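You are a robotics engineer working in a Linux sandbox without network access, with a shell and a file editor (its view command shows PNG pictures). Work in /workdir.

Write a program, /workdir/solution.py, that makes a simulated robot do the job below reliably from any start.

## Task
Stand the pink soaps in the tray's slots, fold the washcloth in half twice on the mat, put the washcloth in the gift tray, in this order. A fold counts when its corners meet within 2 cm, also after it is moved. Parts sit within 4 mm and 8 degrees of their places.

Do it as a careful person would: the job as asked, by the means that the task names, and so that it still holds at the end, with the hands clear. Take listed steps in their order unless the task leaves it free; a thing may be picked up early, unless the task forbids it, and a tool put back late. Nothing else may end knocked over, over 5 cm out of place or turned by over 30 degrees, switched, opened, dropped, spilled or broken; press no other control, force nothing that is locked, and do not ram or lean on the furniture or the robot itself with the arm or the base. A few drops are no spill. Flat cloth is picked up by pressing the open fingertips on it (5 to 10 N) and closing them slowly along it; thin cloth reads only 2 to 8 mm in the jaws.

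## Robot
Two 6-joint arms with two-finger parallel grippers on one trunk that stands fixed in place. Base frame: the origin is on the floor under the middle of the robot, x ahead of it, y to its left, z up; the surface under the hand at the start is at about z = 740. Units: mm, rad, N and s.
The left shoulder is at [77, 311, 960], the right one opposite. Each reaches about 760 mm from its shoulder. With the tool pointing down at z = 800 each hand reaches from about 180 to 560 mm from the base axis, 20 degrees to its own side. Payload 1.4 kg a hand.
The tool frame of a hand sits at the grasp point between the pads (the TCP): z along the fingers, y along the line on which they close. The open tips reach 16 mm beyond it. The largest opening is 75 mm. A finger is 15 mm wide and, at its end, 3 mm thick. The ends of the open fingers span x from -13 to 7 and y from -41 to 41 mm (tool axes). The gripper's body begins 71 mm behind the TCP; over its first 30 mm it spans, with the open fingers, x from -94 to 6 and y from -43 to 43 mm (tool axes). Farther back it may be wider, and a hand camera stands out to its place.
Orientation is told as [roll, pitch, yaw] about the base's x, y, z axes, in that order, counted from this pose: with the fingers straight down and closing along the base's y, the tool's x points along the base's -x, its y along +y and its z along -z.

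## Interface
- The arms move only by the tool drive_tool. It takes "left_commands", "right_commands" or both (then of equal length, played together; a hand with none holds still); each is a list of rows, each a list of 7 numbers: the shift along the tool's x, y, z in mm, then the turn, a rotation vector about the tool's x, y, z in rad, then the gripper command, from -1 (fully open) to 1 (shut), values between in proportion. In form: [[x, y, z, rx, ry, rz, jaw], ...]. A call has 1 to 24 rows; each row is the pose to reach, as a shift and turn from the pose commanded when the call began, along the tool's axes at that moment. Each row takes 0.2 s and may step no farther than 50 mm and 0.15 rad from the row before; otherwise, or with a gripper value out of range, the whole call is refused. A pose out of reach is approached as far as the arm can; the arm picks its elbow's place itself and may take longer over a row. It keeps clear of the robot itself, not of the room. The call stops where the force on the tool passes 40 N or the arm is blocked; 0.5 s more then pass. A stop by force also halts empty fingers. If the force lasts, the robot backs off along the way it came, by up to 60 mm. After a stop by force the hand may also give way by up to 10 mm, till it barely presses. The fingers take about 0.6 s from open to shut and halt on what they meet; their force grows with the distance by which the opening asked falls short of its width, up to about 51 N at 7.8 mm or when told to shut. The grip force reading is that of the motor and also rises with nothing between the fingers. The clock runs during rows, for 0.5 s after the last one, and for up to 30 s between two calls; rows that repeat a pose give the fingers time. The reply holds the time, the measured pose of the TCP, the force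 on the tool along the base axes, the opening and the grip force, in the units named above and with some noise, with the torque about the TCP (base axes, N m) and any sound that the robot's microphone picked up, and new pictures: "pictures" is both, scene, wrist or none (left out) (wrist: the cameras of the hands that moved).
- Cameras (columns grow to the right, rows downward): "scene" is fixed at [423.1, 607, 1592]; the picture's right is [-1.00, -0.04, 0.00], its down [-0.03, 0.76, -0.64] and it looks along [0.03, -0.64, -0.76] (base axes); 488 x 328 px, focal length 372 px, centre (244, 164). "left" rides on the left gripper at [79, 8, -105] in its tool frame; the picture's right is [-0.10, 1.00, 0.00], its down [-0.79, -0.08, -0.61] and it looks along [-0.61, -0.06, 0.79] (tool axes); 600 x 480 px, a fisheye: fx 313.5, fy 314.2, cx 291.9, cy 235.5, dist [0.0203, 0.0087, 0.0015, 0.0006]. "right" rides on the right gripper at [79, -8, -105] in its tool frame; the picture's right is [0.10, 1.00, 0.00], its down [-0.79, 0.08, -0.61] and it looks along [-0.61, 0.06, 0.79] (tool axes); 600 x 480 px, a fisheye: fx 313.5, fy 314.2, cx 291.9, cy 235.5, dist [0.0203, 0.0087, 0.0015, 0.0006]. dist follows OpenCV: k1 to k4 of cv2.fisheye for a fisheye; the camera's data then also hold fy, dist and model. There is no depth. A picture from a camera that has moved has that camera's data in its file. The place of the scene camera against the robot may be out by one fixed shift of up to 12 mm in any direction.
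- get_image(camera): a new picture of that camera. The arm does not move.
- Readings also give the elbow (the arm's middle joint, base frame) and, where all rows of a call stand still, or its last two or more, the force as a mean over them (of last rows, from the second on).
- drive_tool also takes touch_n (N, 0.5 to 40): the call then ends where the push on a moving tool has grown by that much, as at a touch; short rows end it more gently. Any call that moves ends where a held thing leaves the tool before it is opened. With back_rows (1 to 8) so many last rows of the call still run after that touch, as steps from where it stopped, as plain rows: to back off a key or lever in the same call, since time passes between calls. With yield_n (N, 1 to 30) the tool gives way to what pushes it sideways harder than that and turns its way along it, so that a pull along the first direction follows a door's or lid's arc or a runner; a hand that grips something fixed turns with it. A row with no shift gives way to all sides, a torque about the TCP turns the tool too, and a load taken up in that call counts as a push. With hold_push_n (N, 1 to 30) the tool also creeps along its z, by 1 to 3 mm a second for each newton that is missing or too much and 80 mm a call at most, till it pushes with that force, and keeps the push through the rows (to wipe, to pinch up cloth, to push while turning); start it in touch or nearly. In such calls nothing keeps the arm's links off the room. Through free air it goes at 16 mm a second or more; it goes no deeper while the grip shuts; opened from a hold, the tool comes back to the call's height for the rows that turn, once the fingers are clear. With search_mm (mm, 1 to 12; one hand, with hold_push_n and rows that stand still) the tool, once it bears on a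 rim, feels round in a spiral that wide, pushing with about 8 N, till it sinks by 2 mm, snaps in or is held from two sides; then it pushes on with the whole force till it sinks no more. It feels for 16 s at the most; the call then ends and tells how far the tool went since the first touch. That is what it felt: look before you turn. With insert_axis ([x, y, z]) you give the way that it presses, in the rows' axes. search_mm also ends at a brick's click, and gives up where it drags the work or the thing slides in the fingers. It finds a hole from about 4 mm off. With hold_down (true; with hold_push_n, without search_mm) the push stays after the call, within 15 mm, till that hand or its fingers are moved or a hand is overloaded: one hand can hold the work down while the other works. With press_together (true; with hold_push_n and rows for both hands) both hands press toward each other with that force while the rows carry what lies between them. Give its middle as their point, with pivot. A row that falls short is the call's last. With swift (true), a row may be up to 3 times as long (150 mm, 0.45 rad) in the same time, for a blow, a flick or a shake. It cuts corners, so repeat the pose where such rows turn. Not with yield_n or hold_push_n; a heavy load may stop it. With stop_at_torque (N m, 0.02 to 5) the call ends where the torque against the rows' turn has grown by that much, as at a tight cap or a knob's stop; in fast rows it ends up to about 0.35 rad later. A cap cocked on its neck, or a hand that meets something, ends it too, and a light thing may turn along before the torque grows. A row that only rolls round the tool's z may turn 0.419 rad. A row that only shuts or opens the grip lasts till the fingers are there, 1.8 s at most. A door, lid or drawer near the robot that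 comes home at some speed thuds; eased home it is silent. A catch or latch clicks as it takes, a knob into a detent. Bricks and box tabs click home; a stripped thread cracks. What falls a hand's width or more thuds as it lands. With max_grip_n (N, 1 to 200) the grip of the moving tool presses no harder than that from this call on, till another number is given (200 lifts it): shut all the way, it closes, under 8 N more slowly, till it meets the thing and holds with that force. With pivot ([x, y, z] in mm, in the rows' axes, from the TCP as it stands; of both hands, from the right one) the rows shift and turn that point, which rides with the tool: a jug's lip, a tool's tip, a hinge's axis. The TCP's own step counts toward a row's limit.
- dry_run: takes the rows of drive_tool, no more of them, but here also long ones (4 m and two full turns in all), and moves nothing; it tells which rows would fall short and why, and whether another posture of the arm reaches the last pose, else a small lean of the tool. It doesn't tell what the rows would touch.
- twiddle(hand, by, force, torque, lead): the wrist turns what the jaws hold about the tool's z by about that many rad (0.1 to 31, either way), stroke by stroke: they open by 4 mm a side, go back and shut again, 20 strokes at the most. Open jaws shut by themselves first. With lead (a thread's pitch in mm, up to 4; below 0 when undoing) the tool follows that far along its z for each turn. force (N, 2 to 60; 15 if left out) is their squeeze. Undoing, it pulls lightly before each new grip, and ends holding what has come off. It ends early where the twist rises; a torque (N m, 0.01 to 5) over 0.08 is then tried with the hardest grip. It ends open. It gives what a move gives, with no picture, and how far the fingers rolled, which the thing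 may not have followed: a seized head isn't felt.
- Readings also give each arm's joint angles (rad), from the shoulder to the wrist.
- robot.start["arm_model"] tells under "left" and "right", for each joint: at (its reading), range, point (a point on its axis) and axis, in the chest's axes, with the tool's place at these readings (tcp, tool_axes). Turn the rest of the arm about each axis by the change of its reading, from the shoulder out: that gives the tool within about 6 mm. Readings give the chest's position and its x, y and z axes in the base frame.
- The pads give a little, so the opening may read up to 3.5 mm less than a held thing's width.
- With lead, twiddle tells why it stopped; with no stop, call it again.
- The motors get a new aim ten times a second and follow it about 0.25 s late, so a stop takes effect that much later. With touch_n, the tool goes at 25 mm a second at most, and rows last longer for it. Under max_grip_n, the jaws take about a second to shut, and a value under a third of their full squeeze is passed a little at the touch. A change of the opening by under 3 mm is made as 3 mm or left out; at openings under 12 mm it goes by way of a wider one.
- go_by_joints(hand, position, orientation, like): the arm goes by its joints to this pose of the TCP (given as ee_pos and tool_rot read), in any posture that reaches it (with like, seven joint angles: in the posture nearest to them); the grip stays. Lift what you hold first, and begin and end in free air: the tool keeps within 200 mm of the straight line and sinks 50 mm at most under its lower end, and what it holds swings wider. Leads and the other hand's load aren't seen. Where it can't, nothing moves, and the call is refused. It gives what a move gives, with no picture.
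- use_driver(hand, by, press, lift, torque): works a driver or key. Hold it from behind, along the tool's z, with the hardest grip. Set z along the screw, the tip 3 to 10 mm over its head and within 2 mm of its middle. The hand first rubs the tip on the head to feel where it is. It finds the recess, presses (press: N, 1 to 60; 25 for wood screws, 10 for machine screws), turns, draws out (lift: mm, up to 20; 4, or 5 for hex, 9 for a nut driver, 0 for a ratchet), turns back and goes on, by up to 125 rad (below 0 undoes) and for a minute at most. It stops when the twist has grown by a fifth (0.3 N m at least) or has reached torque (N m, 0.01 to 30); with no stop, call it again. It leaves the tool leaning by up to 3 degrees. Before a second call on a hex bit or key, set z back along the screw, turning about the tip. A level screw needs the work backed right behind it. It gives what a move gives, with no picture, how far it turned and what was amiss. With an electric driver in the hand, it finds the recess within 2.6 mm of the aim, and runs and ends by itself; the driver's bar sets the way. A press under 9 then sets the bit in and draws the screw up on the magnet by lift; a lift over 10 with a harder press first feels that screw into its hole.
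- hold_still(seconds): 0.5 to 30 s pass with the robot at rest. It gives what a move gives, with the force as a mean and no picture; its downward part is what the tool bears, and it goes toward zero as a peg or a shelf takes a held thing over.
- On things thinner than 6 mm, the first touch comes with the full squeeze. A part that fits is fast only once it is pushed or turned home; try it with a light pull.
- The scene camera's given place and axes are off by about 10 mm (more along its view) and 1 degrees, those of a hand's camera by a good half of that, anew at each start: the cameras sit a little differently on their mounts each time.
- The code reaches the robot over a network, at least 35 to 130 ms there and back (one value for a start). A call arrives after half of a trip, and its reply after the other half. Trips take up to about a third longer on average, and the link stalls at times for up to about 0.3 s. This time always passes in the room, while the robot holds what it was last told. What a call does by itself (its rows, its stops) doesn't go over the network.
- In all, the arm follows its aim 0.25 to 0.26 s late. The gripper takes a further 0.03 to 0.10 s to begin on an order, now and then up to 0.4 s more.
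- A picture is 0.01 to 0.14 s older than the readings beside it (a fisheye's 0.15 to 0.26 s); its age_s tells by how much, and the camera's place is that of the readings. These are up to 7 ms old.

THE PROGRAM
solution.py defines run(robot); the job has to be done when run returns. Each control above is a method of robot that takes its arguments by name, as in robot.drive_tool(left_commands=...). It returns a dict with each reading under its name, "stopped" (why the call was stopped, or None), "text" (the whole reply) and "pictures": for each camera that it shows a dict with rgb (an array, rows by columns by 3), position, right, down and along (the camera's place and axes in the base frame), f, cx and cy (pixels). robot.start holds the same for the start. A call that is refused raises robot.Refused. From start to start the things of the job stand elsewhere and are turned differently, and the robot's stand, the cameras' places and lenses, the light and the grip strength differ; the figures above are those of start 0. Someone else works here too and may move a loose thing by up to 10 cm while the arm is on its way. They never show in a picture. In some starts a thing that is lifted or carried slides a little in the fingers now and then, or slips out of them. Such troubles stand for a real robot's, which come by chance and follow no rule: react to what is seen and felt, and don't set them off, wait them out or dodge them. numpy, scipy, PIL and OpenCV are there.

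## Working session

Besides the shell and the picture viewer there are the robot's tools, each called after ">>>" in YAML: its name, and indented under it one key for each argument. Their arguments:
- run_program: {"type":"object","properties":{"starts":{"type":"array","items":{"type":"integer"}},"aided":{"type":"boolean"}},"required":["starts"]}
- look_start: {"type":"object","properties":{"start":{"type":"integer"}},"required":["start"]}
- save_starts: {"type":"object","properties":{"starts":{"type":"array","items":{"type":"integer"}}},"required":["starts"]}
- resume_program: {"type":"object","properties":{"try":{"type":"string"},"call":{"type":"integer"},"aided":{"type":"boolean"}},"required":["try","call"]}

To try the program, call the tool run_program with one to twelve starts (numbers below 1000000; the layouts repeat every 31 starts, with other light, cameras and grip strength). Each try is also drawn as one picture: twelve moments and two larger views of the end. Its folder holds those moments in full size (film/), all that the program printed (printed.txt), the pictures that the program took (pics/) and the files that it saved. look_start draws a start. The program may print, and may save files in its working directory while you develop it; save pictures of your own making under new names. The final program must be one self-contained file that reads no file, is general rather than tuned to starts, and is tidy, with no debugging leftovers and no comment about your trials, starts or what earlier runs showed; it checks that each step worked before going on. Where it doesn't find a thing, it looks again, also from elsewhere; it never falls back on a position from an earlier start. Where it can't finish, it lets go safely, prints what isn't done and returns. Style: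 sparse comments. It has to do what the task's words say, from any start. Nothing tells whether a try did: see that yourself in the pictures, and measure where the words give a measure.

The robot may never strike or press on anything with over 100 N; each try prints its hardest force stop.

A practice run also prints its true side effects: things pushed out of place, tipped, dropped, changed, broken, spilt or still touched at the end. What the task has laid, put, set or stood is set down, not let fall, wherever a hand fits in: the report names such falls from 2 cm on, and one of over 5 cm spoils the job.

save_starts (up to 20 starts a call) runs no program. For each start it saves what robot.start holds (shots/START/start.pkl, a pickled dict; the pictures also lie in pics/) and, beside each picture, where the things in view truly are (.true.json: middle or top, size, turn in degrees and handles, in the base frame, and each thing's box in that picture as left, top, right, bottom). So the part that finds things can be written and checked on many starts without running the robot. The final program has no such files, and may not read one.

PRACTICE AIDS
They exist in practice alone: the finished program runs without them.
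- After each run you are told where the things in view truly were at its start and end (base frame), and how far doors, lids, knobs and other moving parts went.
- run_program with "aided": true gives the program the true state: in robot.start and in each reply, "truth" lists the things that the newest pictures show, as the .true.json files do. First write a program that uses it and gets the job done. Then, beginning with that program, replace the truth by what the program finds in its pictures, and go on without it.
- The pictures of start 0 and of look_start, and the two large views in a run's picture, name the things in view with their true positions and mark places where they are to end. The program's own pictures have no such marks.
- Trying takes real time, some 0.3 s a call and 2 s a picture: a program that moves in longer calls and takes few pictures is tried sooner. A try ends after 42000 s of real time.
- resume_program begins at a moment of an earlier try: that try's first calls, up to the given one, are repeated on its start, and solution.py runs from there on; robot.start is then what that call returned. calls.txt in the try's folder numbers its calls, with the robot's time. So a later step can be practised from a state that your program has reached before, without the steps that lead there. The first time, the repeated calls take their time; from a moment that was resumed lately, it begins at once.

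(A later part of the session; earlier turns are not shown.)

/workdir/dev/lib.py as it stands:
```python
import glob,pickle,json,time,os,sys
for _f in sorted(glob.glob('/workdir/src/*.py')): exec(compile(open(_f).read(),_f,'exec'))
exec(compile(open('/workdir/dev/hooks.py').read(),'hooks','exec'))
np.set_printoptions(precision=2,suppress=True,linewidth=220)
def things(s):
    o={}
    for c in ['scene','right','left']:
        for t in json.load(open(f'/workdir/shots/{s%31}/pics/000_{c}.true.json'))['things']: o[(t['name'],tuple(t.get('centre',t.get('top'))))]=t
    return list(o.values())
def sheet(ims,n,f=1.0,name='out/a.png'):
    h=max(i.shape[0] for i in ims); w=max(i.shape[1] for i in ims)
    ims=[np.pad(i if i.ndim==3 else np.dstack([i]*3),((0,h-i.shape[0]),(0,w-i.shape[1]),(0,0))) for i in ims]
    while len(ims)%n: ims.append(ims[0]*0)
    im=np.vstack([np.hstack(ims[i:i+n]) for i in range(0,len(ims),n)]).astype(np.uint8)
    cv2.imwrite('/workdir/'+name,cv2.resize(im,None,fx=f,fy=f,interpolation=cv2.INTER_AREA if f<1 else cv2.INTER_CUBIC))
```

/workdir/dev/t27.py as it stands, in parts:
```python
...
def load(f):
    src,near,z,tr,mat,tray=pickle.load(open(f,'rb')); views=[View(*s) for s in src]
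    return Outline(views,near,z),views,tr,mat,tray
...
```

```bash
cd /workdir; grep -nE "tray|TRAY" runs/082_start32/log.txt | head -8 | cut -c1-200; sed -n '/STOW/,$p' runs/082_start32/log.txt | grep -E "stroked|seen \[.*\] \[.*\] \[|IN TRAY|UNFOLD|STOW|SURPRISE|DONE|folded\?|^\[[0-9 s]*\] (led|shut)|plan \[[^]]*\] cost.*\[\('right'[^(]*$" | awk '/STOW/{p=1} /UNFOLD/{print; p=0} p' | cut -c1-200
```

```text
3:[53 93s] tray [ 569.12 -204.82  741.38  105.1 ] 868 923 []
17:[72 143s] tray seen [ 0.91  2.53 -0.26 -0.01 -0.11  0.07] 133 144
33:[91 182s] tray seen [-0.92 -2.9   2.08  0.47  0.28  0.5 ] 241 316
40:[99 194s] tray seen [0.6  0.97 1.07 0.82 0.02 0.15] 241 310
46:[106 204s] tray seen [ 2.3   1.72 -4.54  0.92 -0.31  0.24] 247 304
51:[112 213s] tray seen [-1.72 -0.98  1.17  0.47  0.22  0.39] 251 307
68:[131 248s] tray seen [-0.98  0.69  1.48  0.38  0.32  0.43] 199 242
72:[136 254s] tray seen [ 0.06  0.21 -6.19 -0.39  0.15  2.32] 105 236
[601 1176s] STOW C (-58,-72,31) (-64,-71,3) (-56,-83,10) (-60,-75,18) span 15
[608 1187s] shut (9.2, array([-0.59, 10.45])) C (-57,-75,30) (-64,-71,3) (-55,-86,8) (-59,-79,17) span 17
[612 1195s] led (8.5, array([3.17, 5.28, 8.55])) C (-327,253,33) (-326,247,7) (-314,238,14) (-321,244,22) span 20
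[622 1211s]   folded? [ 596.81 -241.84    3.49    1.  ] [ 0.11 -0.16  3.2   2.64] [[-1.0, 1.0], [-1.0, 2.0], [1.0, 9.0], [-0.0, 4.0]]
[623 1211s] IN TRAY [ 596.81 -241.84    3.49    1.  ] C (-68,-54,33) (-70,-60,8) (-63,-73,14) (-67,-64,22) span 19
[626 1214s]   seen [-69.1 -55. ] [-72.4 -62.8] [-64.4 -72.1] [-71.4 -53.9] [-64.4 -72.1] true (-70,-60,8) (-63,-73,14) (-67,-64,22) (-68,-54,33)
[633 1227s] stroked [ -7. -30.] [  1. -16.] short [-0.09 -1.18] z 21.88 [ 7.1 -0.3  0.8] C (-63,-69,36) (-67,-74,8) (-60,-87,15) (-63,-79,23) span 18
[638 1236s]   seen [-68.2 -68.5] [-69.2 -78.1] [-61.1 -87.4] [-66.6 -80.1] [-61.1 -87.4] true (-67,-74,8) (-60,-88,14) (-63,-79,22) (-64,-70,33)
[645 1248s] stroked [ -2. -29.] [  5. -18.] short [ 0.13 -1.44] z 23.16 [ 8.3  0.1 -0.8] C (-57,-84,35) (-61,-89,8) (-53,-100,14) (-56,-95,22) span 17
[650 1256s]   seen [-59.4 -84.6] [-66.  -86.8] [-57.9 -96.1] [-61.6 -87.1] [-57.9 -96.1] true (-61,-89,8) (-53,-100,14) (-56,-95,22) (-57,-85,34)
[659 1271s] stroked [ -8. -30.] [  0. -11.] short [-0.43 -0.05] z 22.32 [ 7.  -0.4  1.2] C (-53,-85,47) (-59,-95,8) (-54,-99,13) (-54,-97,21) span 14
[663 1276s]   seen [-60.3 -94.6] [-51.4 -90.6] [-43.4 -99.9] [-58.9 -98.9] [-43.4 -99.9] true (-59,-95,8) (-54,-99,12) (-54,-97,21) (-55,-90,36)
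[663 1276s]   plan [344.55  73.81   1.32   1.     1.  ] cost 1.90 0.88 4 [('right', [[20.0, 40.0], [45.0, 40.0]])]
[663 1276s] UNFOLD
[1023 2046s] STOW C (-66,-63,3) (-60,-75,15) (-70,-67,13) (-59,-62,24) span 14
[1030 2057s] shut (11.7, array([-1.88, 11.02])) C (-66,-63,3) (-60,-76,15) (-70,-68,12) (-58,-63,24) span 15
[1034 2065s] led (10.3, array([ 2.13,  4.99, 10.14])) C (-311,310,10) (-289,295,20) (-298,304,17) (-284,309,28) span 27
[1043 2076s]   folded? [ 610.65 -245.98    3.39    1.  ] [-0.06 -0.09 -0.94  8.06] [[-1.0, 3.0], [-3.0, 1.0], [-4.0, -0.0], [2.0, 13.0]]
[1044 2076s] IN TRAY [ 610.65 -245.98    3.39    1.  ] C (-64,-62,10) (-45,-80,20) (-52,-69,17) (-37,-67,28) span 27
[1048 2086s]   seen [-41.7 -65.9] [-52.4 -70.7] [-48.6 -81.9] [-67.1 -63.6] [-48.6 -81.9] true (-64,-62,10) (-52,-69,17) (-45,-80,20) (-37,-67,28)
[1056 2098s] stroked [-21. -26.] [ -5. -12.] short [-0.39 -1.28] z 21.56 [-5.3 -2.5  1.8] C (-67,-71,10) (-48,-88,21) (-56,-79,18) (-39,-75,30) span 28
[1060 2106s]   seen [-40.9 -75.1] [-50.9 -81.2] [-47.1 -92.4] [-65.4 -73.9] [-47.1 -92.4] true (-64,-74,10) (-52,-81,18) (-44,-91,20) (-37,-78,28)
[1068 2120s] stroked [-17. -28.] [ -4. -14.] short [ 0.46 -1.44] z 21.50 [-6.1 -1.7  3.2] C (-66,-84,10) (-47,-102,20) (-54,-92,18) (-40,-88,29) span 27
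[1072 2126s] SURPRISE a corner of the washcloth can't be made out
[1080 2137s]   folded? [ 606.74 -224.16    3.46    1.  ] [-0.06  0.03 -1.83  7.49] [[-1.0, 2.0], [-1.0, 1.0], [-4.0, 1.0], [2.0, 10.0]]
[1081 2137s] IN TRAY [ 606.74 -224.16    3.46    1.  ] C (-67,-58,10) (-48,-78,20) (-55,-67,18) (-41,-65,28) span 27
[1084 2139s]   seen [-45.8 -64.6] [-56.4 -68.2] [-52.6 -79.4] [-69.1 -59.4] [-52.6 -79.4] true (-67,-58,10) (-55,-67,18) (-48,-78,20) (-41,-65,28)
[1092 2152s] stroked [-23. -24.] [ -6. -10.] short [ 0.1  -0.17] z 21.64 [-4.6 -2.   2.5] C (-69,-67,10) (-51,-86,22) (-58,-75,19) (-42,-72,31) span 27
[1096 2158s]   seen [-44.2 -74.3] [-56.2 -76.7] [-52.4 -87.9] [-69.6 -68.6] [-52.4 -87.9] true (-68,-68,10) (-56,-76,18) (-49,-87,20) (-42,-75,28)
[1103 2170s] stroked [-27. -18.] [-8. -6.] short [-0.87 -1.3 ] z 21.41 [-5.5 -2.1  2.8] C (-71,-75,10) (-51,-92,21) (-59,-82,19) (-44,-78,31) span 26
[1107 2177s]   seen [-46.8 -78.8] [-57.7 -82.5] [-53.9 -93.6] [-71.6 -75.4] [-53.9 -93.6] true (-71,-75,10) (-59,-83,18) (-51,-92,20) (-44,-80,29)
[1116 2189s] stroked [-23. -24.] [ -6. -10.] short [-0.15 -0.54] z 21.72 [-5.7 -2.2  2.9] C (-71,-84,10) (-50,-102,21) (-59,-92,19) (-44,-88,30) span 27
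[1120 2196s] SURPRISE a corner of the washcloth can't be made out
[1138 2231s]   folded? [ 607.06 -204.99    3.59    1.  ] [-0.27 -0.02  4.    1.2 ] [[-3.0, 2.0], [-1.0, 1.0], [-1.0, 7.0], [-7.0, 10.0]]
[1139 2231s] IN TRAY [ 607.06 -204.99    3.59    1.  ] C (-71,-59,10) (-53,-78,21) (-60,-68,19) (-47,-65,28) span 27
[1142 2234s]   seen [-50.  -63.9] [-58.7 -67.5] [-54.9 -78.6] [-73.9 -59.9] [-54.9 -78.6] true (-71,-59,10) (-60,-68,19) (-53,-78,21) (-47,-65,28)
[1150 2245s] stroked [-16. -29.] [ -3. -11.] short [ 0.73 -1.27] z 22.05 [ 6.  -1.5  1.3] C (-70,-69,10) (-50,-87,21) (-58,-78,19) (-44,-73,31) span 27
[1154 2251s]   seen [-49.2 -73.2] [-57.4 -77. ] [-53.6 -88.1] [-72.4 -69.4] [-53.6 -88.1] true (-70,-69,10) (-58,-78,18) (-50,-87,20) (-46,-75,30)
[1162 2262s] stroked [-13. -29.] [ -2. -12.] short [ 0.7  -0.97] z 22.31 [ 7.9 -0.3  1. ] C (-69,-78,11) (-47,-95,20) (-57,-87,17) (-44,-80,36) span 28
[1166 2267s]   seen [-47.5 -79.6] [-52.9 -82. ] [-49.1 -93.1] [-71.4 -78.1] [-49.1 -93.1] true (-69,-78,11) (-56,-88,18) (-47,-95,20) (-44,-82,32)
[1175 2280s] stroked [ -8. -30.] [  0. -11.] short [-0.24 -1.04] z 21.97 [ 5.5 -1.7  1.3] C (-68,-83,10) (-46,-99,19) (-54,-93,17) (-41,-85,40) span 27
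[1179 2287s]   seen [-49.9 -75.4] [-53.2 -85. ] [-49.4 -96.1] [-73.1 -81.4] [-49.4 -96.1] true (-68,-83,10) (-55,-92,18) (-46,-99,19) (-41,-87,34)
[1179 2287s]   plan [344.55  73.81   1.58   1.     1.  ] cost 2.04 0.59 4 [('right', [[25.0, 40.0], [30.0, 40.0]])]
[1179 2287s] UNFOLD
[1416 2775s] STOW C (-61,-72,27) (-58,-65,28) (-59,-66,3) (-61,-73,10) span 9
[1423 2786s] shut (8.4, array([ 0.97, 13.48])) C (-60,-75,27) (-58,-67,27) (-59,-66,3) (-60,-76,10) span 10
[1427 2794s] led (8.2, array([ 0.88,  0.59, 11.93])) C (161,328,35) (172,345,30) (158,343,8) (159,334,15) span 20
[1436 2805s]   folded? [ 626.28 -217.11    6.97   -1.  ] [ 0.03 -0.16  6.27  3.84] [[-2.0, 1.0], [-1.0, 5.0], [3.0, 8.0], [0.0, 6.0]]
[1437 2805s] IN TRAY [ 626.28 -217.11    6.97   -1.  ] C (-68,-70,35) (-71,-52,28) (-79,-60,8) (-72,-67,15) span 19
[1440 2808s]   seen [-71.8 -48.5] [-67.4 -64.9] [-67.9 -71.1] [-78.4 -59.1] [-69.6 -71.1] true (-79,-60,8) (-72,-67,15) (-71,-52,28) (-68,-70,35)
[1448 2822s] stroked [ -4. -30.] [  5. -25.] short [ 0.46 -1.42] z 22.39 [ 4.9 -0.5  1.1] C (-63,-86,38) (-65,-74,29) (-75,-82,8) (-70,-87,15) span 14
[1453 2830s]   seen [-66.7 -73. ] [-58.9 -85.9] [-59.4 -92.1] [-73.9 -82.6] [-59.4 -92.1] true (-76,-83,8) (-70,-87,15) (-67,-76,29) (-63,-87,38)
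[1462 2845s] stroked [  2. -27.] [ 11. -20.] short [ 1.65 -0.55] z 21.10 [-9.6 -5.8  3.2] C (-62,-84,42) (-64,-80,31) (-74,-84,8) (-69,-85,14) span 12
[1466 2850s] SURPRISE a corner of the washcloth can't be made out
[1474 2859s]   folded? [ 612.79 -177.26    7.06   -1.  ] [ 0.09  0.14 12.51 -9.17] [[-2.0, 3.0], [-2.0, 6.0], [10.0, 15.0], [-15.0, -5.0]]
[1475 2859s] IN TRAY [ 612.79 -177.26    7.06   -1.  ] C (-72,-53,42) (-76,-48,31) (-84,-52,8) (-79,-53,14) span 12
[1478 2862s]   seen [-76.6 -41.6] [-67.4 -45.2] [-67.9 -51.4] [-83.1 -51.6] [-83.6 -51.4] true (-84,-52,8) (-79,-53,14) (-76,-48,31) (-72,-53,42)
[1479 2862s] CLOTH DONE C (-72,-53,42) (-76,-48,31) (-84,-52,8) (-79,-53,14) span 12
```

View /workdir/runs/082_start32/film.png

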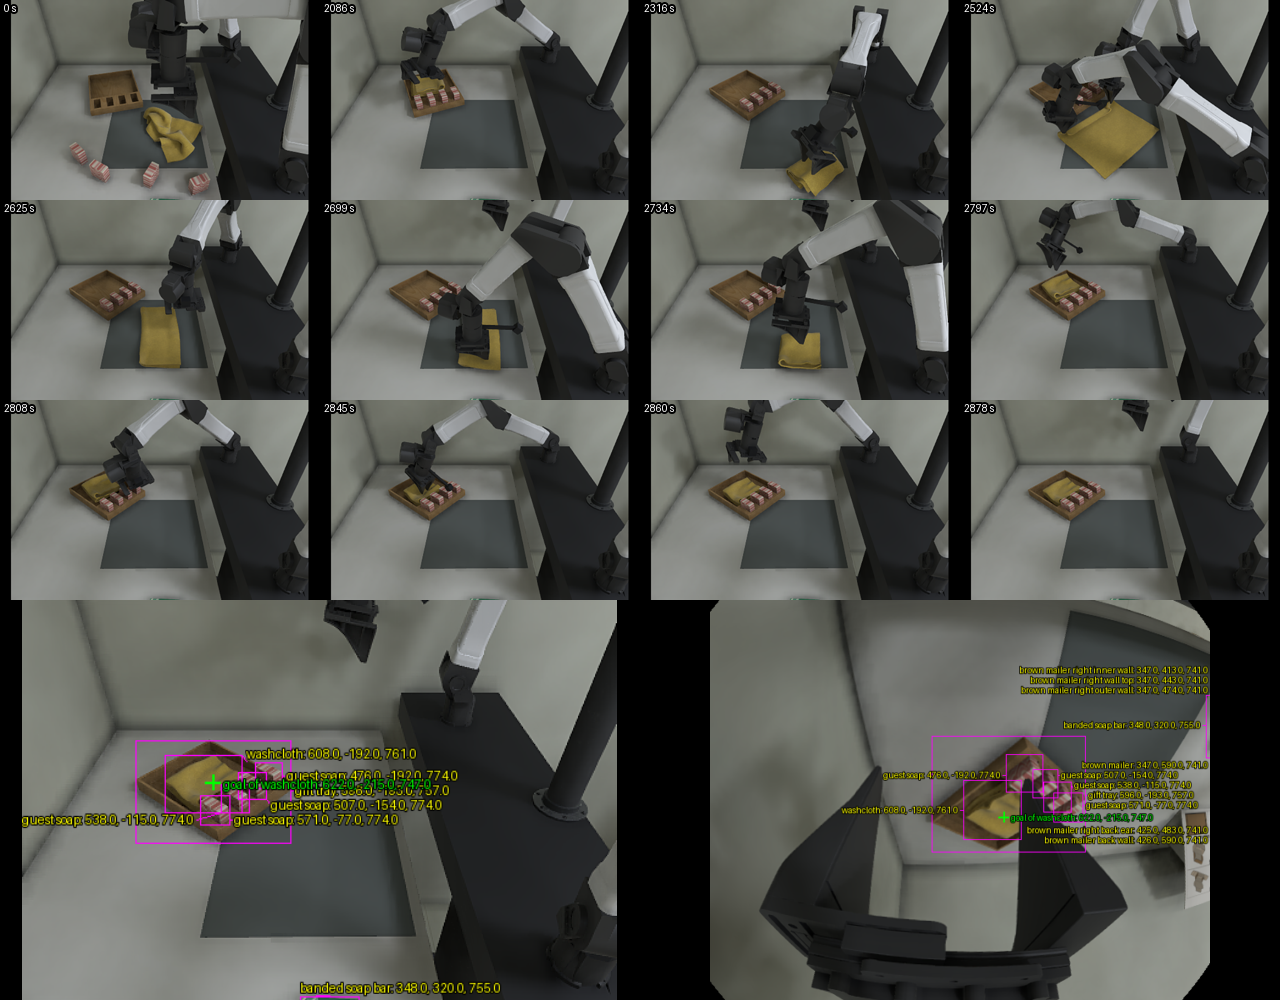

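```bash
cd /workdir; grep -nE "tray seen|tray \[|no longer|UNFOLD|STOW|stroked.*z 2[0-9]|DRAG" runs/082_start32/log.txt | sed -n '8,80p' | cut -c1-130; python3 - <<'EOF'
import pickle,glob,numpy as np
last=None
for f in sorted(glob.glob('/workdir/runs/082_start32/k*_cloth.pkl')):
    d=pickle.load(open(f,'rb')); t=d[-1]; s='%.0f %.0f %.1f'%(t[0][0],t[0][1],np.degrees(np.arctan2(t[1][1,0],t[1][0,0])))
    if s!=last: print(f[-14:],s)
    last=s
EOF
sed -n '/def check_tray/,/def /p;/def inspect_tray/,/def /p;/def recount/,/def /p' src/d_soaps.py
```

```text
72:[136 254s] tray seen [ 0.06  0.21 -6.19 -0.39  0.15  2.32] 105 236
79:[144 266s] tray seen [-1.89 -5.07  2.17  0.4   0.45  5.59] 199 226
83:[149 273s] tray seen [ 0.62 -2.41 -2.14  0.7  -0.09  5.59] 198 234
100:[168 313s] tray seen [-3.11 -5.76  1.16  0.28  0.42  5.69] 132 159
104:[173 320s] tray seen [-1.65 -3.46 -2.13  0.59  0.17  6.47] 134 159
110:[180 331s] tray seen [-0.5  -4.21 -2.54  0.67 -0.03  6.91] 136 161
117:[188 343s] tray seen [ 1.8  -4.    0.23  0.2   0.02  3.55] 36 154
118:[188 343s] SURPRISE the tray is no longer where it was
122:[197 362s] tray [ 575.52 -203.38  742.61  112.99] 402 583 [0, 1, 2]
126:[208 394s] tray seen [-4.38 -1.04  0.98 -0.33  0.54 -0.08] 127 162
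133:[216 406s] tray seen [-0.92  1.03 -2.06 -0.11  0.09 -0.11] 134 170
145:[236 446s] tray [ 575.87 -203.44  743.    112.55] 283 500 [0, 1, 2, 3]
281:[599 1172s] tray [ 575.74 -202.7   745.41  112.53] 272 505 [0, 1, 2, 3]
283:[601 1176s] STOW C (-58,-72,31) (-64,-71,3) (-56,-83,10) (-60,-75,18) span 15
297:[633 1227s] stroked [ -7. -30.] [  1. -16.] short [-0.09 -1.18] z 21.88 [ 7.1 -0.3  0.8] C (-63,-69,36) (-67,-74,8) (-60,-87,1
303:[645 1248s] stroked [ -2. -29.] [  5. -18.] short [ 0.13 -1.44] z 23.16 [ 8.3  0.1 -0.8] C (-57,-84,35) (-61,-89,8) (-53,-100,
309:[659 1271s] stroked [ -8. -30.] [  0. -11.] short [-0.43 -0.05] z 22.32 [ 7.  -0.4  1.2] C (-53,-85,47) (-59,-95,8) (-54,-99,1
313:[663 1276s] UNFOLD
314:[665 1283s] SURPRISE the washcloth is no longer where it was
319:[674 1300s] DRAG [array([ 552.68, -270.1 ])]
357:[770 1550s] DRAG [array([368.4 ,  65.09])]
395:[864 1741s] DRAG [array([379.93, 179.37])]
463:[1021 2041s] tray [ 574.66 -202.99  742.28  111.7 ] 263 477 [0, 1, 2, 3]
465:[1023 2046s] STOW C (-66,-63,3) (-60,-75,15) (-70,-67,13) (-59,-62,24) span 14
479:[1056 2098s] stroked [-21. -26.] [ -5. -12.] short [-0.39 -1.28] z 21.56 [-5.3 -2.5  1.8] C (-67,-71,10) (-48,-88,21) (-56,-79
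485:[1068 2120s] stroked [-17. -28.] [ -4. -14.] short [ 0.46 -1.44] z 21.50 [-6.1 -1.7  3.2] C (-66,-84,10) (-47,-102,20) (-54,-9
496:[1092 2152s] stroked [-23. -24.] [ -6. -10.] short [ 0.1  -0.17] z 21.64 [-4.6 -2.   2.5] C (-69,-67,10) (-51,-86,22) (-58,-75
502:[1103 2170s] stroked [-27. -18.] [-8. -6.] short [-0.87 -1.3 ] z 21.41 [-5.5 -2.1  2.8] C (-71,-75,10) (-51,-92,21) (-59,-82,1
508:[1116 2189s] stroked [-23. -24.] [ -6. -10.] short [-0.15 -0.54] z 21.72 [-5.7 -2.2  2.9] C (-71,-84,10) (-50,-102,21) (-59,-9
515:[1129 2214s] tray [ 589.36 -195.97  742.09  129.32] 359 493 [0, 1, 2, 3]
524:[1150 2245s] stroked [-16. -29.] [ -3. -11.] short [ 0.73 -1.27] z 22.05 [ 6.  -1.5  1.3] C (-70,-69,10) (-50,-87,21) (-58,-78
530:[1162 2262s] stroked [-13. -29.] [ -2. -12.] short [ 0.7  -0.97] z 22.31 [ 7.9 -0.3  1. ] C (-69,-78,11) (-47,-95,20) (-57,-87
536:[1175 2280s] stroked [ -8. -30.] [  0. -11.] short [-0.24 -1.04] z 21.97 [ 5.5 -1.7  1.3] C (-68,-83,10) (-46,-99,19) (-54,-93
540:[1179 2287s] UNFOLD
550:[1201 2330s] tray [ 594.89 -189.65  742.95  138.69] 311 454 [0, 1, 2, 3]
554:[1210 2353s] DRAG [array([309.15, 151.72])]
637:[1414 2770s] tray [ 594.97 -190.62  740.69  138.54] 312 508 [0, 1, 2, 3]
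639:[1416 2775s] STOW C (-61,-72,27) (-58,-65,28) (-59,-66,3) (-61,-73,10) span 9
653:[1448 2822s] stroked [ -4. -30.] [  5. -25.] short [ 0.46 -1.42] z 22.39 [ 4.9 -0.5  1.1] C (-63,-86,38) (-65,-74,29) (-75,-82
659:[1462 2845s] stroked [  2. -27.] [ 11. -20.] short [ 1.65 -0.55] z 21.10 [-9.6 -5.8  3.2] C (-62,-84,42) (-64,-80,31) (-74,-84
k035_cloth.pkl 576 -203 112.6
k070_cloth.pkl 576 -203 112.5
k109_cloth.pkl 575 -203 111.7
k121_cloth.pkl 589 -196 129.3
k128_cloth.pkl 595 -190 138.7
k150_cloth.pkl 595 -191 138.5
    def inspect_tray(self):
        """Find the tray and see that the filled slots still are; gives the views taken."""
        rig = self.rig
        rig.park(*rig.arms)
        self.scene = rig.scene_view()
        views = [self.scene]
        first = find_tray(views, self.tray, self.filled)
        spots = [pose[0] for pose in (first and first.pose, self.tray) if pose]
        for spot in spots + [to_world(rig.mat, [x, -290, 0]) for x in (0, 150, -100)]:
            close = rig.look(rig.right, at_height(spot, 765), 320, 3, 140)
            views += close
            fit = find_tray(close, self.tray, self.filled) if close else None
            keep_views('tray', views, fit and fit.pose)  #dev
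            if fit:
                snap_fit('tray', fit, 260, 1)  #dev
                self.tray = fit.pose
                self.filled = [i for i in self.filled if self.slot_is_covered(close, i)]
                note('tray', show_pose(self.tray), fit.support, fit.in_sight, self.filled)  #dev
                rig.park(*rig.arms)
                return views
        raise Trouble("the tray was not found")

    def check_tray(self):
    def check_tray(self):
        """Inspect the tray if the scene camera shows wood in other places than it did."""
        views, points = (self.scene, self.rig.scene_view()), Grid(self.tray[0], 220, 4).points(TABLE_Z + TRAY_HEIGHT / 2)
        clear = np.all([view.look_up(view.open * view.lit * (1 - view.yellow()), points) > 0.9 for view in views], axis=0)
        before, now = (view.look_up(view.wood(), points) for view in views)
        changed = ndimage.binary_opening(clear & (np.abs(now - before) > 0.7), iterations=1)
        note('  tray?', changed.sum(), (clear & (before > 0.5)).sum())  #dev
        if changed.sum() > 150:
            self.inspect_tray()

    def recount(self):
    def recount(self):
        """See that the soaps still stand in their slots."""
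        views = self.rig.look(self.rig.right, at_height(self.tray[0], 765), 320, 3, 140)
        self.filled = [i for i in self.filled if self.slot_is_covered(views, i)]
        if len(self.filled) < len(SLOT_YS):
            raise Trouble("a soap has left its slot")

    def refit_tray(self, view, filled):
```

```bash
cd /workdir; cat dev/t70.py; python3 dev/t70.py 074 075 079 080 081 082
```

```text
# all transfers: lengthwise places of T_r,T2,T1 relative to B before and after (by corner identity)
import glob,re,sys,numpy as np
def cs(l): return np.array([list(map(int,c)) for c in re.findall(r'\((-?\d+),(-?\d+),(-?\d+)\)',l.split(' C ')[1])])
for f in sorted(sum([glob.glob('/workdir/runs/%s*/log.txt'%p) for p in sys.argv[1:]],[])):
    v=''; A=None; out=[]
    for l in open(f):
        if '] VARIANT' in l: v=l.split('VARIANT')[1].strip()
        if '] STOW C' in l: A=cs(l); o=np.argsort(A[:,2]); sl=''
        if A is not None and '] shut (' in l and 'array' in l: sl=l.split('shut (')[1].split(',')[0]
        if '] IN TRAY' in l and A is not None and ' C (' in l:
            B=cs(l); a,b=A[o,:2]-A[o[0],:2],B[o,:2]-B[o[0],:2]; sp=lambda c:np.linalg.norm(c-c[:,None],axis=2).max()
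            out.append('%s[%s] %d>%d y%s x%s'%(v,sl,sp(a),sp(b),','.join(map(str,(b-a)[1:,1])),','.join(map(str,(b-a)[1:,0])))); A=None
    if out: print(f.split('/')[-2].replace('_start','_'),' | '.join(out))
075_34 [8.9] 16>18 y5,9,7 x-4,0,1
075_37 [11.8] 13>16 y1,5,3 x0,-7,-6
075_45 [9.4] 14>17 y-2,0,1 x9,9,14
075_53 [12.7] 12>15 y6,3,6 x-2,-3,-4
079_55 [8.9] 16>12 y2,-2,-5 x-2,-1,1
079_62 [9.2] 20>20 y5,-1,4 x1,0,-1
079_64 [8.9] 12>13 y2,-5,-3 x2,5,9
079_71 [9.0] 15>12 y3,3,6 x0,0,-2
079_77 [9.0] 14>17 y2,4,5 x1,2,5
080_86 [11.3] 14>15 y0,1,-1 x1,3,2
080_93 [12.9] 10>13 y8,10,10 x-5,-8,-9
080_99 [8.7] 16>13 y9,7,11 x-6,-3,-5
081_42 [9.2] 9>19 y8,8,14 x-1,-3,-12
082_32 [9.2] 14>19 y-1,0,7 x-1,-1,-4 | [11.7] 13>27 y-3,-6,-6 x16,13,20 | [8.4] 8>18 y0,-4,7 x9,13,7
082_39 [8.8] 9>14 y5,9,10 x-2,-5,-7
082_50 [8.5] 14>26 y6,5,14 x2,2,-7 | [8.7] 14>11 y4,3,-2 x2,4,5
```

```bash
cd /workdir; sed -n '/UNFOLD/,$p' runs/082_start39/log.txt | grep -E "flat\?|SPREAD|DRAG|plan \[|look |FOLD 1" | head -64 | cut -c1-215; ls runs/082_start39 | grep outline | wc -l; cat dev/t52.py | head -30
```

```text
[657 1262s] look [ 294.69 -536.25] 18459 True [0.55 0.65 0.66 0.94] C (-62,-90,14) (-69,-89,30) (-71,-78,32) (-65,-88,9) span 15
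[657 1262s]   flat? [ 294.69 -536.25   -1.2    -1.  ] [-30. -30. -30. -30. -30.]
[657 1262s]   plan [ 435.89 -245.96   -0.78    1.      1.  ] cost 1.11 0.72 4 [('right', [[-54.0, 10.0], [15.0, 30.0]])]
[657 1262s] DRAG [array([ 271.38, -593.35])]
[679 1312s] look [ 494.64 -310.89] 22660 True [0.43 1.46 1.66 1.71] C (-7,-16,10) (-5,8,23) (5,-7,27) (-9,-35,6) span 43
[679 1312s]   flat? [ 494.64 -310.89   -0.78    1.  ] [-30. -30. -30. -30. -30.]
[679 1312s]   plan [ 435.89 -245.96    2.36    1.      1.  ] cost 1.47 0.95 4 [('right', [[-51.0, 30.0], [45.0, 30.0]])]
[679 1312s] DRAG [array([ 555.36, -265.92])]
[702 1370s] look [ 436.42 -249.63] 29104 True [0.96 1.7  2.76 4.38] C (-108,7,3) (84,6,2) (97,22,3) (-123,36,3) span 220
[702 1370s]   flat? [ 428.08 -241.37    2.39    1.  ] [-30.   -30.   -30.     4.33  18.  ]
[702 1370s]   plan [ 435.89 -245.96    0.53    1.     -1.  ] cost 5.19 2.17 4 [('left', [[-124.0, 20.0], [-105.0, 46.0]]), ('right', [[-46.0, 20.0], [-45.0, 20.0]])]
[702 1370s] SPREAD [array([ 334.15, -151.32]), array([ 531.95, -268.28])]
[728 1425s] look [ 490.86 -210.32] 38834 True [0.83 0.98 0.98 1.23] C (7,-135,3) (-4,140,6) (46,139,18) (-1,-128,4) span 277
[728 1425s]   flat? [ 490.18 -209.17    0.55    1.  ] [-30.   -30.   -30.     2.32   2.74]
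[728 1425s]   plan [ 435.89 -245.96    0.53    1.     -1.  ] cost 3.54 1.68 4 [('left', [[-16.0, 30.0], [-45.0, 46.0]]), ('right', [[55.0, 40.0], [15.0, 30.0]])]
[728 1425s]   plan [ 435.89 -245.96    3.67   -1.      1.  ] cost 2.35 2.21 4 [('left', [[-104.0, 30.0], [-75.0, 52.0]]), ('right', [[-19.0, 10.0], [-15.0, 52.0]])]
[728 1425s] SPREAD [array([468.13, -88.53]), array([ 594.  , -279.49])]
[756 1490s] look [ 491.82 -210.37] 39262 True [0.54 0.7  0.91 2.02] C (-3,-129,3) (5,147,6) (21,140,17) (7,-134,7) span 281
[756 1490s]   flat? [ 492.02 -210.72    0.53    1.  ] [-30.   -30.   -30.     6.55   8.01]
[756 1490s]   plan [ 435.89 -245.96    0.53    1.      1.  ] cost 3.43 1.57 4 [('left', [[-21.0, 30.0], [-45.0, 46.0]]), ('right', [[54.0, 30.0], [15.0, 30.0]])]
[756 1490s]   plan [ 435.89 -245.96    3.67   -1.      1.  ] cost 2.23 2.21 4 [('left', [[-108.0, 30.0], [-75.0, 52.0]]), ('right', [[-25.0, 10.0], [-15.0, 52.0]])]
[756 1490s] SPREAD [array([ 397.54, -126.44]), array([ 512.8 , -330.71])]
[780 1552s] look [ 376.2  -280.91] 38656 True [0.63 0.71 0.79 1.07] C (129,-128,10) (142,129,9) (136,134,22) (133,-135,13) span 269
[780 1552s]   flat? [ 375.62 -279.94    3.73   -1.  ] [-30.   -30.   -30.     1.75   2.27]
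[780 1552s]   plan [ 435.89 -245.96    0.53    1.      1.  ] cost 3.14 1.04 4 [('left', [[-13.0, 20.0], [-45.0, 46.0]]), ('right', [[-103.0, 0.0], [-45.0, 20.0]])]
[780 1552s] SPREAD [array([ 351.16, -158.4 ]), array([ 472.73, -354.02])]
[805 1613s] look [ 496.22 -209.83] 38540 True [0.68 0.86 1.14 1.3 ] C (11,-139,4) (6,138,5) (16,139,20) (8,-135,9) span 278
[805 1613s]   flat? [ 496.85 -210.93    0.51    1.  ] [-30.   -30.   -30.     3.01   3.09]
[805 1613s]   plan [ 435.89 -245.96    3.67   -1.     -1.  ] cost 2.31 2.21 4 [('left', [[-104.0, 30.0], [-75.0, 52.0]]), ('right', [[-12.0, 10.0], [-15.0, 52.0]])]
[805 1613s] SPREAD [array([ 403.02, -134.66]), array([ 520.42, -329.11])]
[829 1667s] look [ 378.26 -285.57] 38992 True [0.77 0.96 1.29 1.65] C (133,-141,8) (138,124,10) (132,135,21) (140,-133,11) span 276
[829 1667s]   flat? [ 378.36 -285.74    3.63   -1.  ] [-30.   -30.   -30.     4.29   6.94]
[829 1667s]   plan [ 435.89 -245.96    0.53    1.     -1.  ] cost 3.15 1.09 4 [('left', [[-14.0, 30.0], [-45.0, 46.0]]), ('right', [[-108.0, 0.0], [-45.0, 20.0]])]
[829 1667s] SPREAD [array([ 359.44, -165.67]), array([ 472.13, -366.15])]
[854 1722s] look [ 496.   -209.12] 38287 True [0.38 0.69 1.43 1.77] C (13,-139,3) (8,138,6) (18,145,19) (4,-130,8) span 284
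[854 1722s]   flat? [ 496.67 -210.31    0.51    1.  ] [-30.   -30.   -30.     5.88   8.42]
[854 1722s]   plan [ 435.89 -245.96    3.67   -1.     -1.  ] cost 2.23 2.21 4 [('left', [[-96.0, 30.0], [-75.0, 52.0]]), ('right', [[-18.0, 10.0], [-15.0, 52.0]])]
[854 1722s] SPREAD [array([ 405.49, -126.45]), array([ 517.7 , -328.42])]
[879 1784s] look [ 373.3  -284.67] 39385 True [0.8  1.08 1.25 2.09] C (126,-142,10) (140,122,5) (137,140,19) (139,-128,6) span 282
[879 1784s]   flat? [ 372.78 -283.69    3.6    -1.  ] [-30.  -30.  -30.    8.3  10.6]
[879 1784s]   plan [ 435.89 -245.96    0.53    1.     -1.  ] cost 3.15 1.08 4 [('left', [[-10.0, 30.0], [-45.0, 46.0]]), ('right', [[-106.0, 0.0], [-45.0, 20.0]])]
[879 1784s] SPREAD [array([ 353.73, -164.74]), array([ 468.59, -364.84])]
[904 1836s] look [ 502.71 -207.6 ] 38600 True [0.72 0.94 2.1  2.37] C (25,-143,3) (13,133,3) (21,146,18) (8,-127,3) span 288
[904 1836s]   flat? [ 501.95 -206.29    0.52    1.  ] [-30.   -30.   -30.     6.66   8.53]
[904 1836s]   plan [ 435.89 -245.96    3.67   -1.     -1.  ] cost 2.23 2.21 4 [('left', [[-88.0, 30.0], [-75.0, 52.0]]), ('right', [[-31.0, 10.0], [-15.0, 52.0]])]
[904 1836s]   plan [ 492.61 -302.38    0.26    1.      1.  ] cost 2.91 1.13 4 [('left', [[-26.0, 30.0], [-30.0, 52.0]]), ('right', [[-31.0, 10.0], [0.0, 30.0]])]
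[904 1836s]   plan [ 435.89 -245.96    0.53    1.     -1.  ] cost 5.05 2.47 4 [('left', [[-88.0, 30.0], [-105.0, 46.0]]), ('right', [[58.0, 40.0], [15.0, 30.0]])]
[904 1836s]   plan [ 492.61 -302.38    0.26    1.     -1.  ] cost 3.38 1.60 4 [('left', [[-26.0, 30.0], [-30.0, 52.0]]), ('right', [[58.0, 40.0], [0.0, 30.0]])]
[904 1836s] SPREAD [array([ 412.61, -124.12]), array([ 521.9 , -325.06])]
[927 1895s] look [ 369.47 -284.11] 40600 True [0.73 0.95 1.27 3.34] C (127,-141,10) (148,128,3) (143,143,20) (143,-121,3) span 285
[927 1895s]   flat? [ 368.91 -283.11    3.57   -1.  ] [-30.   -30.   -30.     9.28  12.37]
[927 1895s]   plan [ 407.53 -217.76    3.93   -1.     -1.  ] cost 2.98 1.18 4 [('left', [[-13.0, 20.0], [-90.0, 52.0]]), ('right', [[-103.0, 0.0], [30.0, 46.0]])]
[927 1895s] SPREAD [array([ 345.08, -160.84]), array([ 472.71, -360.92])]
[953 1953s] look [ 357.32 -282.26] 40707 False [0.75 0.85 0.92 2.6  3.32] C (24,-156,8) (4,113,13) (22,137,2) (32,-132,13) span 293
[961 1965s] look [ 358.72 -282.69] 40551 True [0.8  0.94 0.99 2.45 3.39] C (24,-156,8) (4,113,13) (22,137,2) (32,-132,13) span 293
[961 1965s]   flat? [ 360.23 -284.21    3.9    -1.  ] [-30.   -30.   -30.    10.11  12.03]
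[961 1965s]   plan [ 492.61 -302.38    0.26    1.     -1.  ] cost 3.73 1.72 4 [('left', [[-45.0, 20.0], [-30.0, 52.0]]), ('right', [[90.0, 0.0], [0.0, 30.0]])]
[961 1965s] SPREAD [array([ 319.42, -173.18]), array([ 470.78, -345.92])]
[984 2029s] look [ 494.97 -303.67] 76620 True [0.39 0.65 0.72 0.96] C (144,-134,1) (135,140,4) (-138,137,3) (-126,-140,3) span 391
[984 2029s]   flat? [ 495.39 -303.74    0.3     1.  ] [-3.47 -2.94  1.01  3.37  4.25]
[985 2029s]   plan [ 430.33 -284.16    0.26    1.    495.39 -303.74    0.3     1.     -1.  ] cost 3.11 0.77 4 [('left', [[-73.0, 46.0], [-75.0, 46.0]]), ('right', [[-73.0, 20.0], [-75.0, 20.0]])]
[986 2029s] FOLD 1 -1.00 C (137,-136,1) (137,138,4) (-136,143,3) (-133,-134,3) span 391
[1023 2100s] look [ 418.26 -287.05] 38268 True [0.55 0.74 0.78 1.58] C (-74,137,6) (-70,-140,3) (-60,-143,11) (-61,133,9) span 280
[1080 2178s] look [ 397.29 -209.09] 19534 True [0.56 0.67 0.81 1.62] C (-70,-75,23) (-73,-68,3) (-68,-80,8) (-70,-85,22) span 17
35
# one view per look, with corner candidates and true corners; args: RUN first last
exec(open('/workdir/dev/lib.py').read())
ims=[]
for f in sorted(glob.glob('/workdir/runs/%s/k*_cloth.pkl'%sys.argv[1]))[int(sys.argv[2]):int(sys.argv[3])]:
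    src,near,z,t,mat,tray=pickle.load(open(f,'rb')); views=[View(*s) for s in src]; o=Outline(views,near,z)
    pts=o.grid.points(z); v=max(views,key=lambda v:v.look_up(v.open,pts)[o.mask].mean()-0.0005*norm(v.pose[0][:2]-o.centre))
    im=np.ascontiguousarray(v.look_up(bgr(v),pts)[::-1,::-1]); px=lambda p:tuple(map(int,np.array(o.grid.shape)[::-1]-((p[:2]-o.grid.origin)/o.grid.step)[::-1]))
    for p,h,d in o.corners(): cv2.circle(im,px(p),5,(0,0,255),1); cv2.putText(im,'%.1f'%d,(px(p)[0]+6,px(p)[1]),0,0.5,(0,0,255),1)
    if t:
        off=at_height(mat[0]-min(_MATS,key=lambda p:norm(p-at_height(mat[0],0))),0)
        for i,c in enumerate(np.array(t[0]['own_corners'])+off): cv2.circle(im,px(c),2,(255,0,0),-1); cv2.putText(im,str(i),(px(c)[0]-14,px(c)[1]+14),0,0.5,(255,0,0),1)
    c=px(o.centre); im=np.pad(im,((200,200),(200,200),(0,0)))[c[1]+40:c[1]+360,c[0]+40:c[0]+360].copy(); cv2.putText(im,f.split('/')[-1][:4],(2,14),0,0.5,(0,0,0),1); ims.append(im)
sheet(ims,5,1.0)
```

```bash
cd /workdir; for s in 32 39 50; do grep -E "QUARTER|IN TRAY|STOW|UNFOLD|stroked.*z (1[2-9]|2[0-9])|seen \[.*\] \[.*\] \[|  spread" runs/082_start$s/log.txt | awk '/QUARTER/{p=1} /IN TRAY/{p=0} p' | cut -c1-170 | sed 's/short.* C/C/'; done; python3 dev/t85.py 081 082 | grep near | cut -c1-140
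```

```text
[575 1129s] QUARTER [337.17 118.46   3.05   1.  ] C (-59,-58,31) (-64,-71,3) (-56,-81,13) (-62,-64,20) span 23
[578 1134s]   seen [-56.9 -57.9] [-60.5 -69.1] [-52.4 -80.9] [-61.9 -70.9] [-52.9 -80.9] true (-64,-71,3) (-56,-81,13) (-62,-64,20) (-59,-58,31)
[578 1134s]   spread 23.5
[585 1145s] stroked [ -8. -30.] [  0. -20.] C (-55,-74,32) (-64,-71,3) (-56,-83,10) (-60,-75,19) span 15
[589 1151s]   seen [-55.5 -71.1] [-60.5 -69.1] [-52.4 -82.4] [-62.1 -70.6] [-53.6 -82.4] true (-64,-71,3) (-56,-83,10) (-60,-75,18) (-58,-72,31)
[589 1151s]   spread 15.6
[601 1176s] STOW C (-58,-72,31) (-64,-71,3) (-56,-83,10) (-60,-75,18) span 15
[997 2005s] QUARTER [324.79 122.17   3.21   1.  ] C (-66,-63,3) (-60,-75,15) (-70,-67,12) (-64,-64,24) span 14
[1000 2008s]   seen [-60.5 -65.6] [-59.9 -61.2] [-56.1 -77.9] [-67.9 -69.4] [-57.1 -77.9] true (-66,-63,3) (-70,-67,12) (-60,-75,15) (-64,-64,24)
[1000 2008s]   spread 17.1
[1007 2017s] stroked [14. -6.] [13.  1.] C (-66,-63,3) (-60,-75,15) (-70,-67,13) (-58,-61,24) span 14
[1011 2021s]   seen [-57.  -62.9] [-59.9 -61.2] [-56.1 -76.4] [-68.1 -67.9] [-57.9 -76.4] true (-66,-63,3) (-70,-67,13) (-60,-75,15) (-59,-62,24)
[1011 2021s]   spread 15.6
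[1023 2046s] STOW C (-66,-63,3) (-60,-75,15) (-70,-67,13) (-59,-62,24) span 14
[1401 2745s] QUARTER [364.55 121.46   0.01  -1.  ] C (-61,-72,27) (-58,-65,28) (-59,-66,3) (-61,-73,10) span 9
[1404 2749s]   seen [-59.9 -66.4] [-60.8 -64.2] [-61.3 -74.4] [-64.1 -74.1] [-64.1 -74.4] true (-59,-66,3) (-61,-73,10) (-61,-72,27) (-58,-65,28)
[1404 2749s]   spread 10.7
[1416 2775s] STOW C (-61,-72,27) (-58,-65,28) (-59,-66,3) (-61,-73,10) span 9
[571 1140s] QUARTER [ 391.9  -205.91    0.24   -1.  ] C (-58,-74,10) (-62,-75,25) (-60,-66,26) (-63,-66,3) span 9
[574 1142s]   seen [-58.9 -65.4] [-62.8 -63.1] [-57.8 -76.1] [-64.1 -76.1] [-64.1 -76.1] true (-63,-66,3) (-58,-74,10) (-62,-75,25) (-60,-66,26)
[574 1142s]   spread 13.9
[585 1162s] STOW C (-58,-74,10) (-62,-75,25) (-60,-66,26) (-63,-66,3) span 9
[1081 2178s] QUARTER [ 396.16 -213.46    0.18   -1.  ] C (-58,-64,23) (-61,-58,3) (-57,-69,8) (-59,-75,22) span 17
[1084 2183s]   seen [-58.2 -61.6] [-58.4 -56.8] [-55.3 -75.9] [-59.4 -75.9] [-59.4 -75.9] true (-61,-58,3) (-57,-69,8) (-59,-75,22) (-58,-64,23)
[1084 2183s]   spread 19.3
[1093 2195s] stroked [12.  2.] [10.  4.] C (-57,-62,23) (-61,-58,3) (-57,-69,9) (-57,-73,23) span 16
[1097 2198s]   seen [-59.6 -59.2] [-58.4 -56.8] [-55.3 -74.4] [-60.1 -73.9] [-59.9 -74.4] true (-61,-58,3) (-57,-69,9) (-57,-62,23) (-57,-73,23)
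[1097 2198s]   spread 17.8
[1106 2209s] stroked [14. -8.] [12.  0.] C (-53,-62,24) (-61,-58,3) (-55,-69,9) (-53,-73,24) span 17
[1110 2214s]   seen [-52.4 -59.7] [-58.4 -56.8] [-55.3 -74.6] [-61.6 -58.6] [-54.1 -74.6] true (-61,-58,3) (-55,-69,9) (-53,-63,23) (-53,-74,23)
[1110 2214s]   spread 18.3
[1110 2214s] UNFOLD
[442 882s] QUARTER [401.48  72.04  -0.01  -1.  ] C (-55,-72,12) (-66,-64,14) (-63,-58,28) (-62,-62,4) span 16
[445 885s]   seen [-63.6 -56.9] [-66.1 -59.3] [-61.6 -71.4] [-69.1 -63.9] [-57.4 -71.4] true (-62,-62,4) (-55,-72,12) (-66,-64,14) (-63,-58,28)
[445 885s]   spread 15.7
[453 897s] stroked [ -8. -30.] [  0. -11.] C (-55,-73,12) (-66,-66,14) (-63,-63,28) (-62,-63,4) span 13
[457 901s]   seen [-64.4 -62.2] [-66.1 -59.3] [-61.6 -71.4] [-67.9 -65.1] [-57.1 -71.4] true (-62,-62,3) (-55,-73,11) (-66,-66,13) (-65,-63,27)
[457 901s]   spread 15.0
[468 925s] STOW C (-55,-73,11) (-66,-66,13) (-65,-63,27) (-62,-62,3) span 14
[755 1455s] QUARTER [409.45  70.83  -0.01  -1.  ] C (-64,-56,28) (-63,-64,3) (-62,-73,6) (-65,-69,14) span 17
[758 1458s]   seen [-65.  -54.1] [-69.  -63.2] [-66.  -74.4] [-63.4 -74.4] [-63.4 -74.4] true (-63,-64,3) (-62,-73,6) (-65,-69,14) (-64,-56,28)
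[758 1458s]   spread 20.3
[767 1471s] stroked [ -8. -30.] [  0. -18.] C (-63,-67,28) (-63,-64,3) (-62,-77,5) (-64,-78,13) span 14
[771 1475s]   seen [-68.  -65.4] [-69.  -63.2] [-66.  -78.4] [-68.1 -78.1] [-68.1 -78.4] true (-63,-64,3) (-61,-78,5) (-64,-78,13) (-65,-67,27)
[771 1475s]   spread 15.5
[782 1497s] STOW C (-65,-67,27) (-63,-64,3) (-61,-78,5) (-64,-78,13) span 14
082_32 r 43, 0    at  92 ask ( 18,  0) short   1 F(  4,  2, 0) near ( 14,  5)->( 13,  5) far (  0,  2)->(  0,  2) B(0,0)
082_39 r -29, 0   at  92 ask ( 18,  0) short   3 F( -6,  0, 3) near (  1,  0)->(  0,  0) far ( -1,  5)->( -2,  6) B(14,4)
082_50 l -88, 0   at -92 ask ( 17,  0) short   7 F( -8,  2, 4) near (  5, -1)->(  6, -1) far ( -1, -1)->( -1, -1) B(4,-2)
082_39 r -15, 0   at -92 ask ( 17, -4) short   1 F( -4, -3, 2) near (  7, -1)->( 11, -3) far (  1,  0)->(  0,  0) B(2,1)
082_50 r 126, 0   at  92 ask ( 18,  4) short   4 F( -8, -1, 6) near ( 10,  4)->( 10,  4) far ( -2,  2)->( -2,  2) B(0,0)
082_50 l -70, 0   at -92 ask ( 17, -5) short   4 F( -7,  1, 3) near (  5, -1)->(  5, -1) far ( -1, -3)->( -1, -3) B(1,0)
082_39 r 3, 0     at -92 ask ( 16,-10) short   2 F( -5, -3, 3) near (  4, -1)->(  6, -3) far (  0,  0)->(  0,  0) B(0,-1)
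082_32 l 1, 0     at -92 ask (  0,-21) short   1 F(  2, -3, 1) near (  3,-12)->(  3,-12) far ( -8,-14)->( -8,-14) B(0,0)
082_32 l 1, 0     at -92 ask (  0,-22) short   0 F(  2, -3, 0) near (  0, -2)->(  0, -1) far ( -1, -2)->( -1, -2) B(0,0)
082_32 l 1, 0     at -92 ask (  0,-28) short   0 F(  2, -4, 2) near (  0, -6)->(  0, -6) far ( -2, -3)->( -2, -2) B(0,0)
082_39 r 61, 0    at  92 ask (  0, 12) short   1 F( -5,  4, 3) near (  0,  1)->(  0,  1) far ( -2,  5)->( -2,  5) B(-1,6)
082_39 r 61, 0    at -92 ask (  0,-21) short   1 F( -1, -4, 2) near (  0,-12)->(  1,-12) far (  0,  0)->(  0,  0) B(0,-1)
082_50 l 2, 0     at -92 ask (  0,-21) short   0 F(  4, -4, 1) near (  3,-11)->(  3,-11) far ( -5,-12)->( -5,-13) B(0,0)
082_32 l -18, 0   at -92 ask ( -7,-20) short   1 F(  2, -3,-1) near ( -1,-13)->( -1,-14) far ( -6,-12)->( -6,-12) B(0,0)
082_32 l -32, 0   at -92 ask ( -7,-12) short   1 F( -3, -1, 3) near ( -1, -4)->(  0, -5) far ( -5, -4)->( -5, -4) B(0,0)
082_39 r 88, 0    at -92 ask (-10,-19) short   0 F(  4,  0, 0) near ( -5,-11)->( -5,-11) far ( -8, -9)->( -8, -9) B(-1,0)
082_50 l 37, 0    at -92 ask (-16,-21) short   2 F(  3, -3, 1) near ( -6,-12)->( -7,-14) far ( -5,-11)->( -5,-11) B(-1,0)
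081_42 l 50, 0    at -92 ask ( -8, -7) short   0 F(  0, -2, 1) near ( -2,  1)->( -3, -1) far (  0,  0)->(  0,  0) B(0,0)
082_32 l -75, 0   at -92 ask ( -9, -3) short   2 F( -4,  2, 4) near (  0, -1)->(  0,  0) far ( -1, -1)->( -1, -1) B(0,0)
081_42 l -104, 0  at -92 ask (-17, -4) short   0 F(  3, -3, 0) near ( -9, -1)->(-11, -2) far (  0,  0)->(  0,  0) B(-3,-1)
082_50 r -32, 0   at  92 ask (-18,  4) short   0 F(  4,  2,-1) near (-16,  0)->(-17,  0) far (  1,  1)->(  1,  1) B(-2,0)
082_32 l -92, 0   at -92 ask (-10,  0) short   2 F( -5,  1, 4) near (  1, -1)->(  1,  0) far (  0,  0)->(  0,  0) B(0,0)
082_32 l -92, 0   at -92 ask (-10,  0) short   3 F( -4,  0, 3) near (  0, -1)->( -1,  0) far (  0,  0)->(  0,  0) B(0,0)
082_32 l -92, 0   at -92 ask (-14,  0) short   4 F( -6,  2, 5) near ( -3,  0)->( -5,  0) far (  0,  0)->(  0,  0) B(-1,0)
082_32 l -92, 0   at -92 ask (-25,  0) short   5 F( -7,  2, 4) near (-16,  0)->(-23,  0) far (  0,  0)->(  0,  0) B(-12,1)
082_39 r -30, 0   at  92 ask (-13,  0) short   1 F(  4,  0, 0) near ( -9, -1)->(-10, -1) far ( -1,  1)->(  0,  0) B(0,0)
082_50 l -90, 0   at -92 ask (-11,  0) short   0 F(  4, -1, 1) near ( -4,  0)->( -5,  0) far (  0,  0)->(  0,  0) B(0,0)
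```

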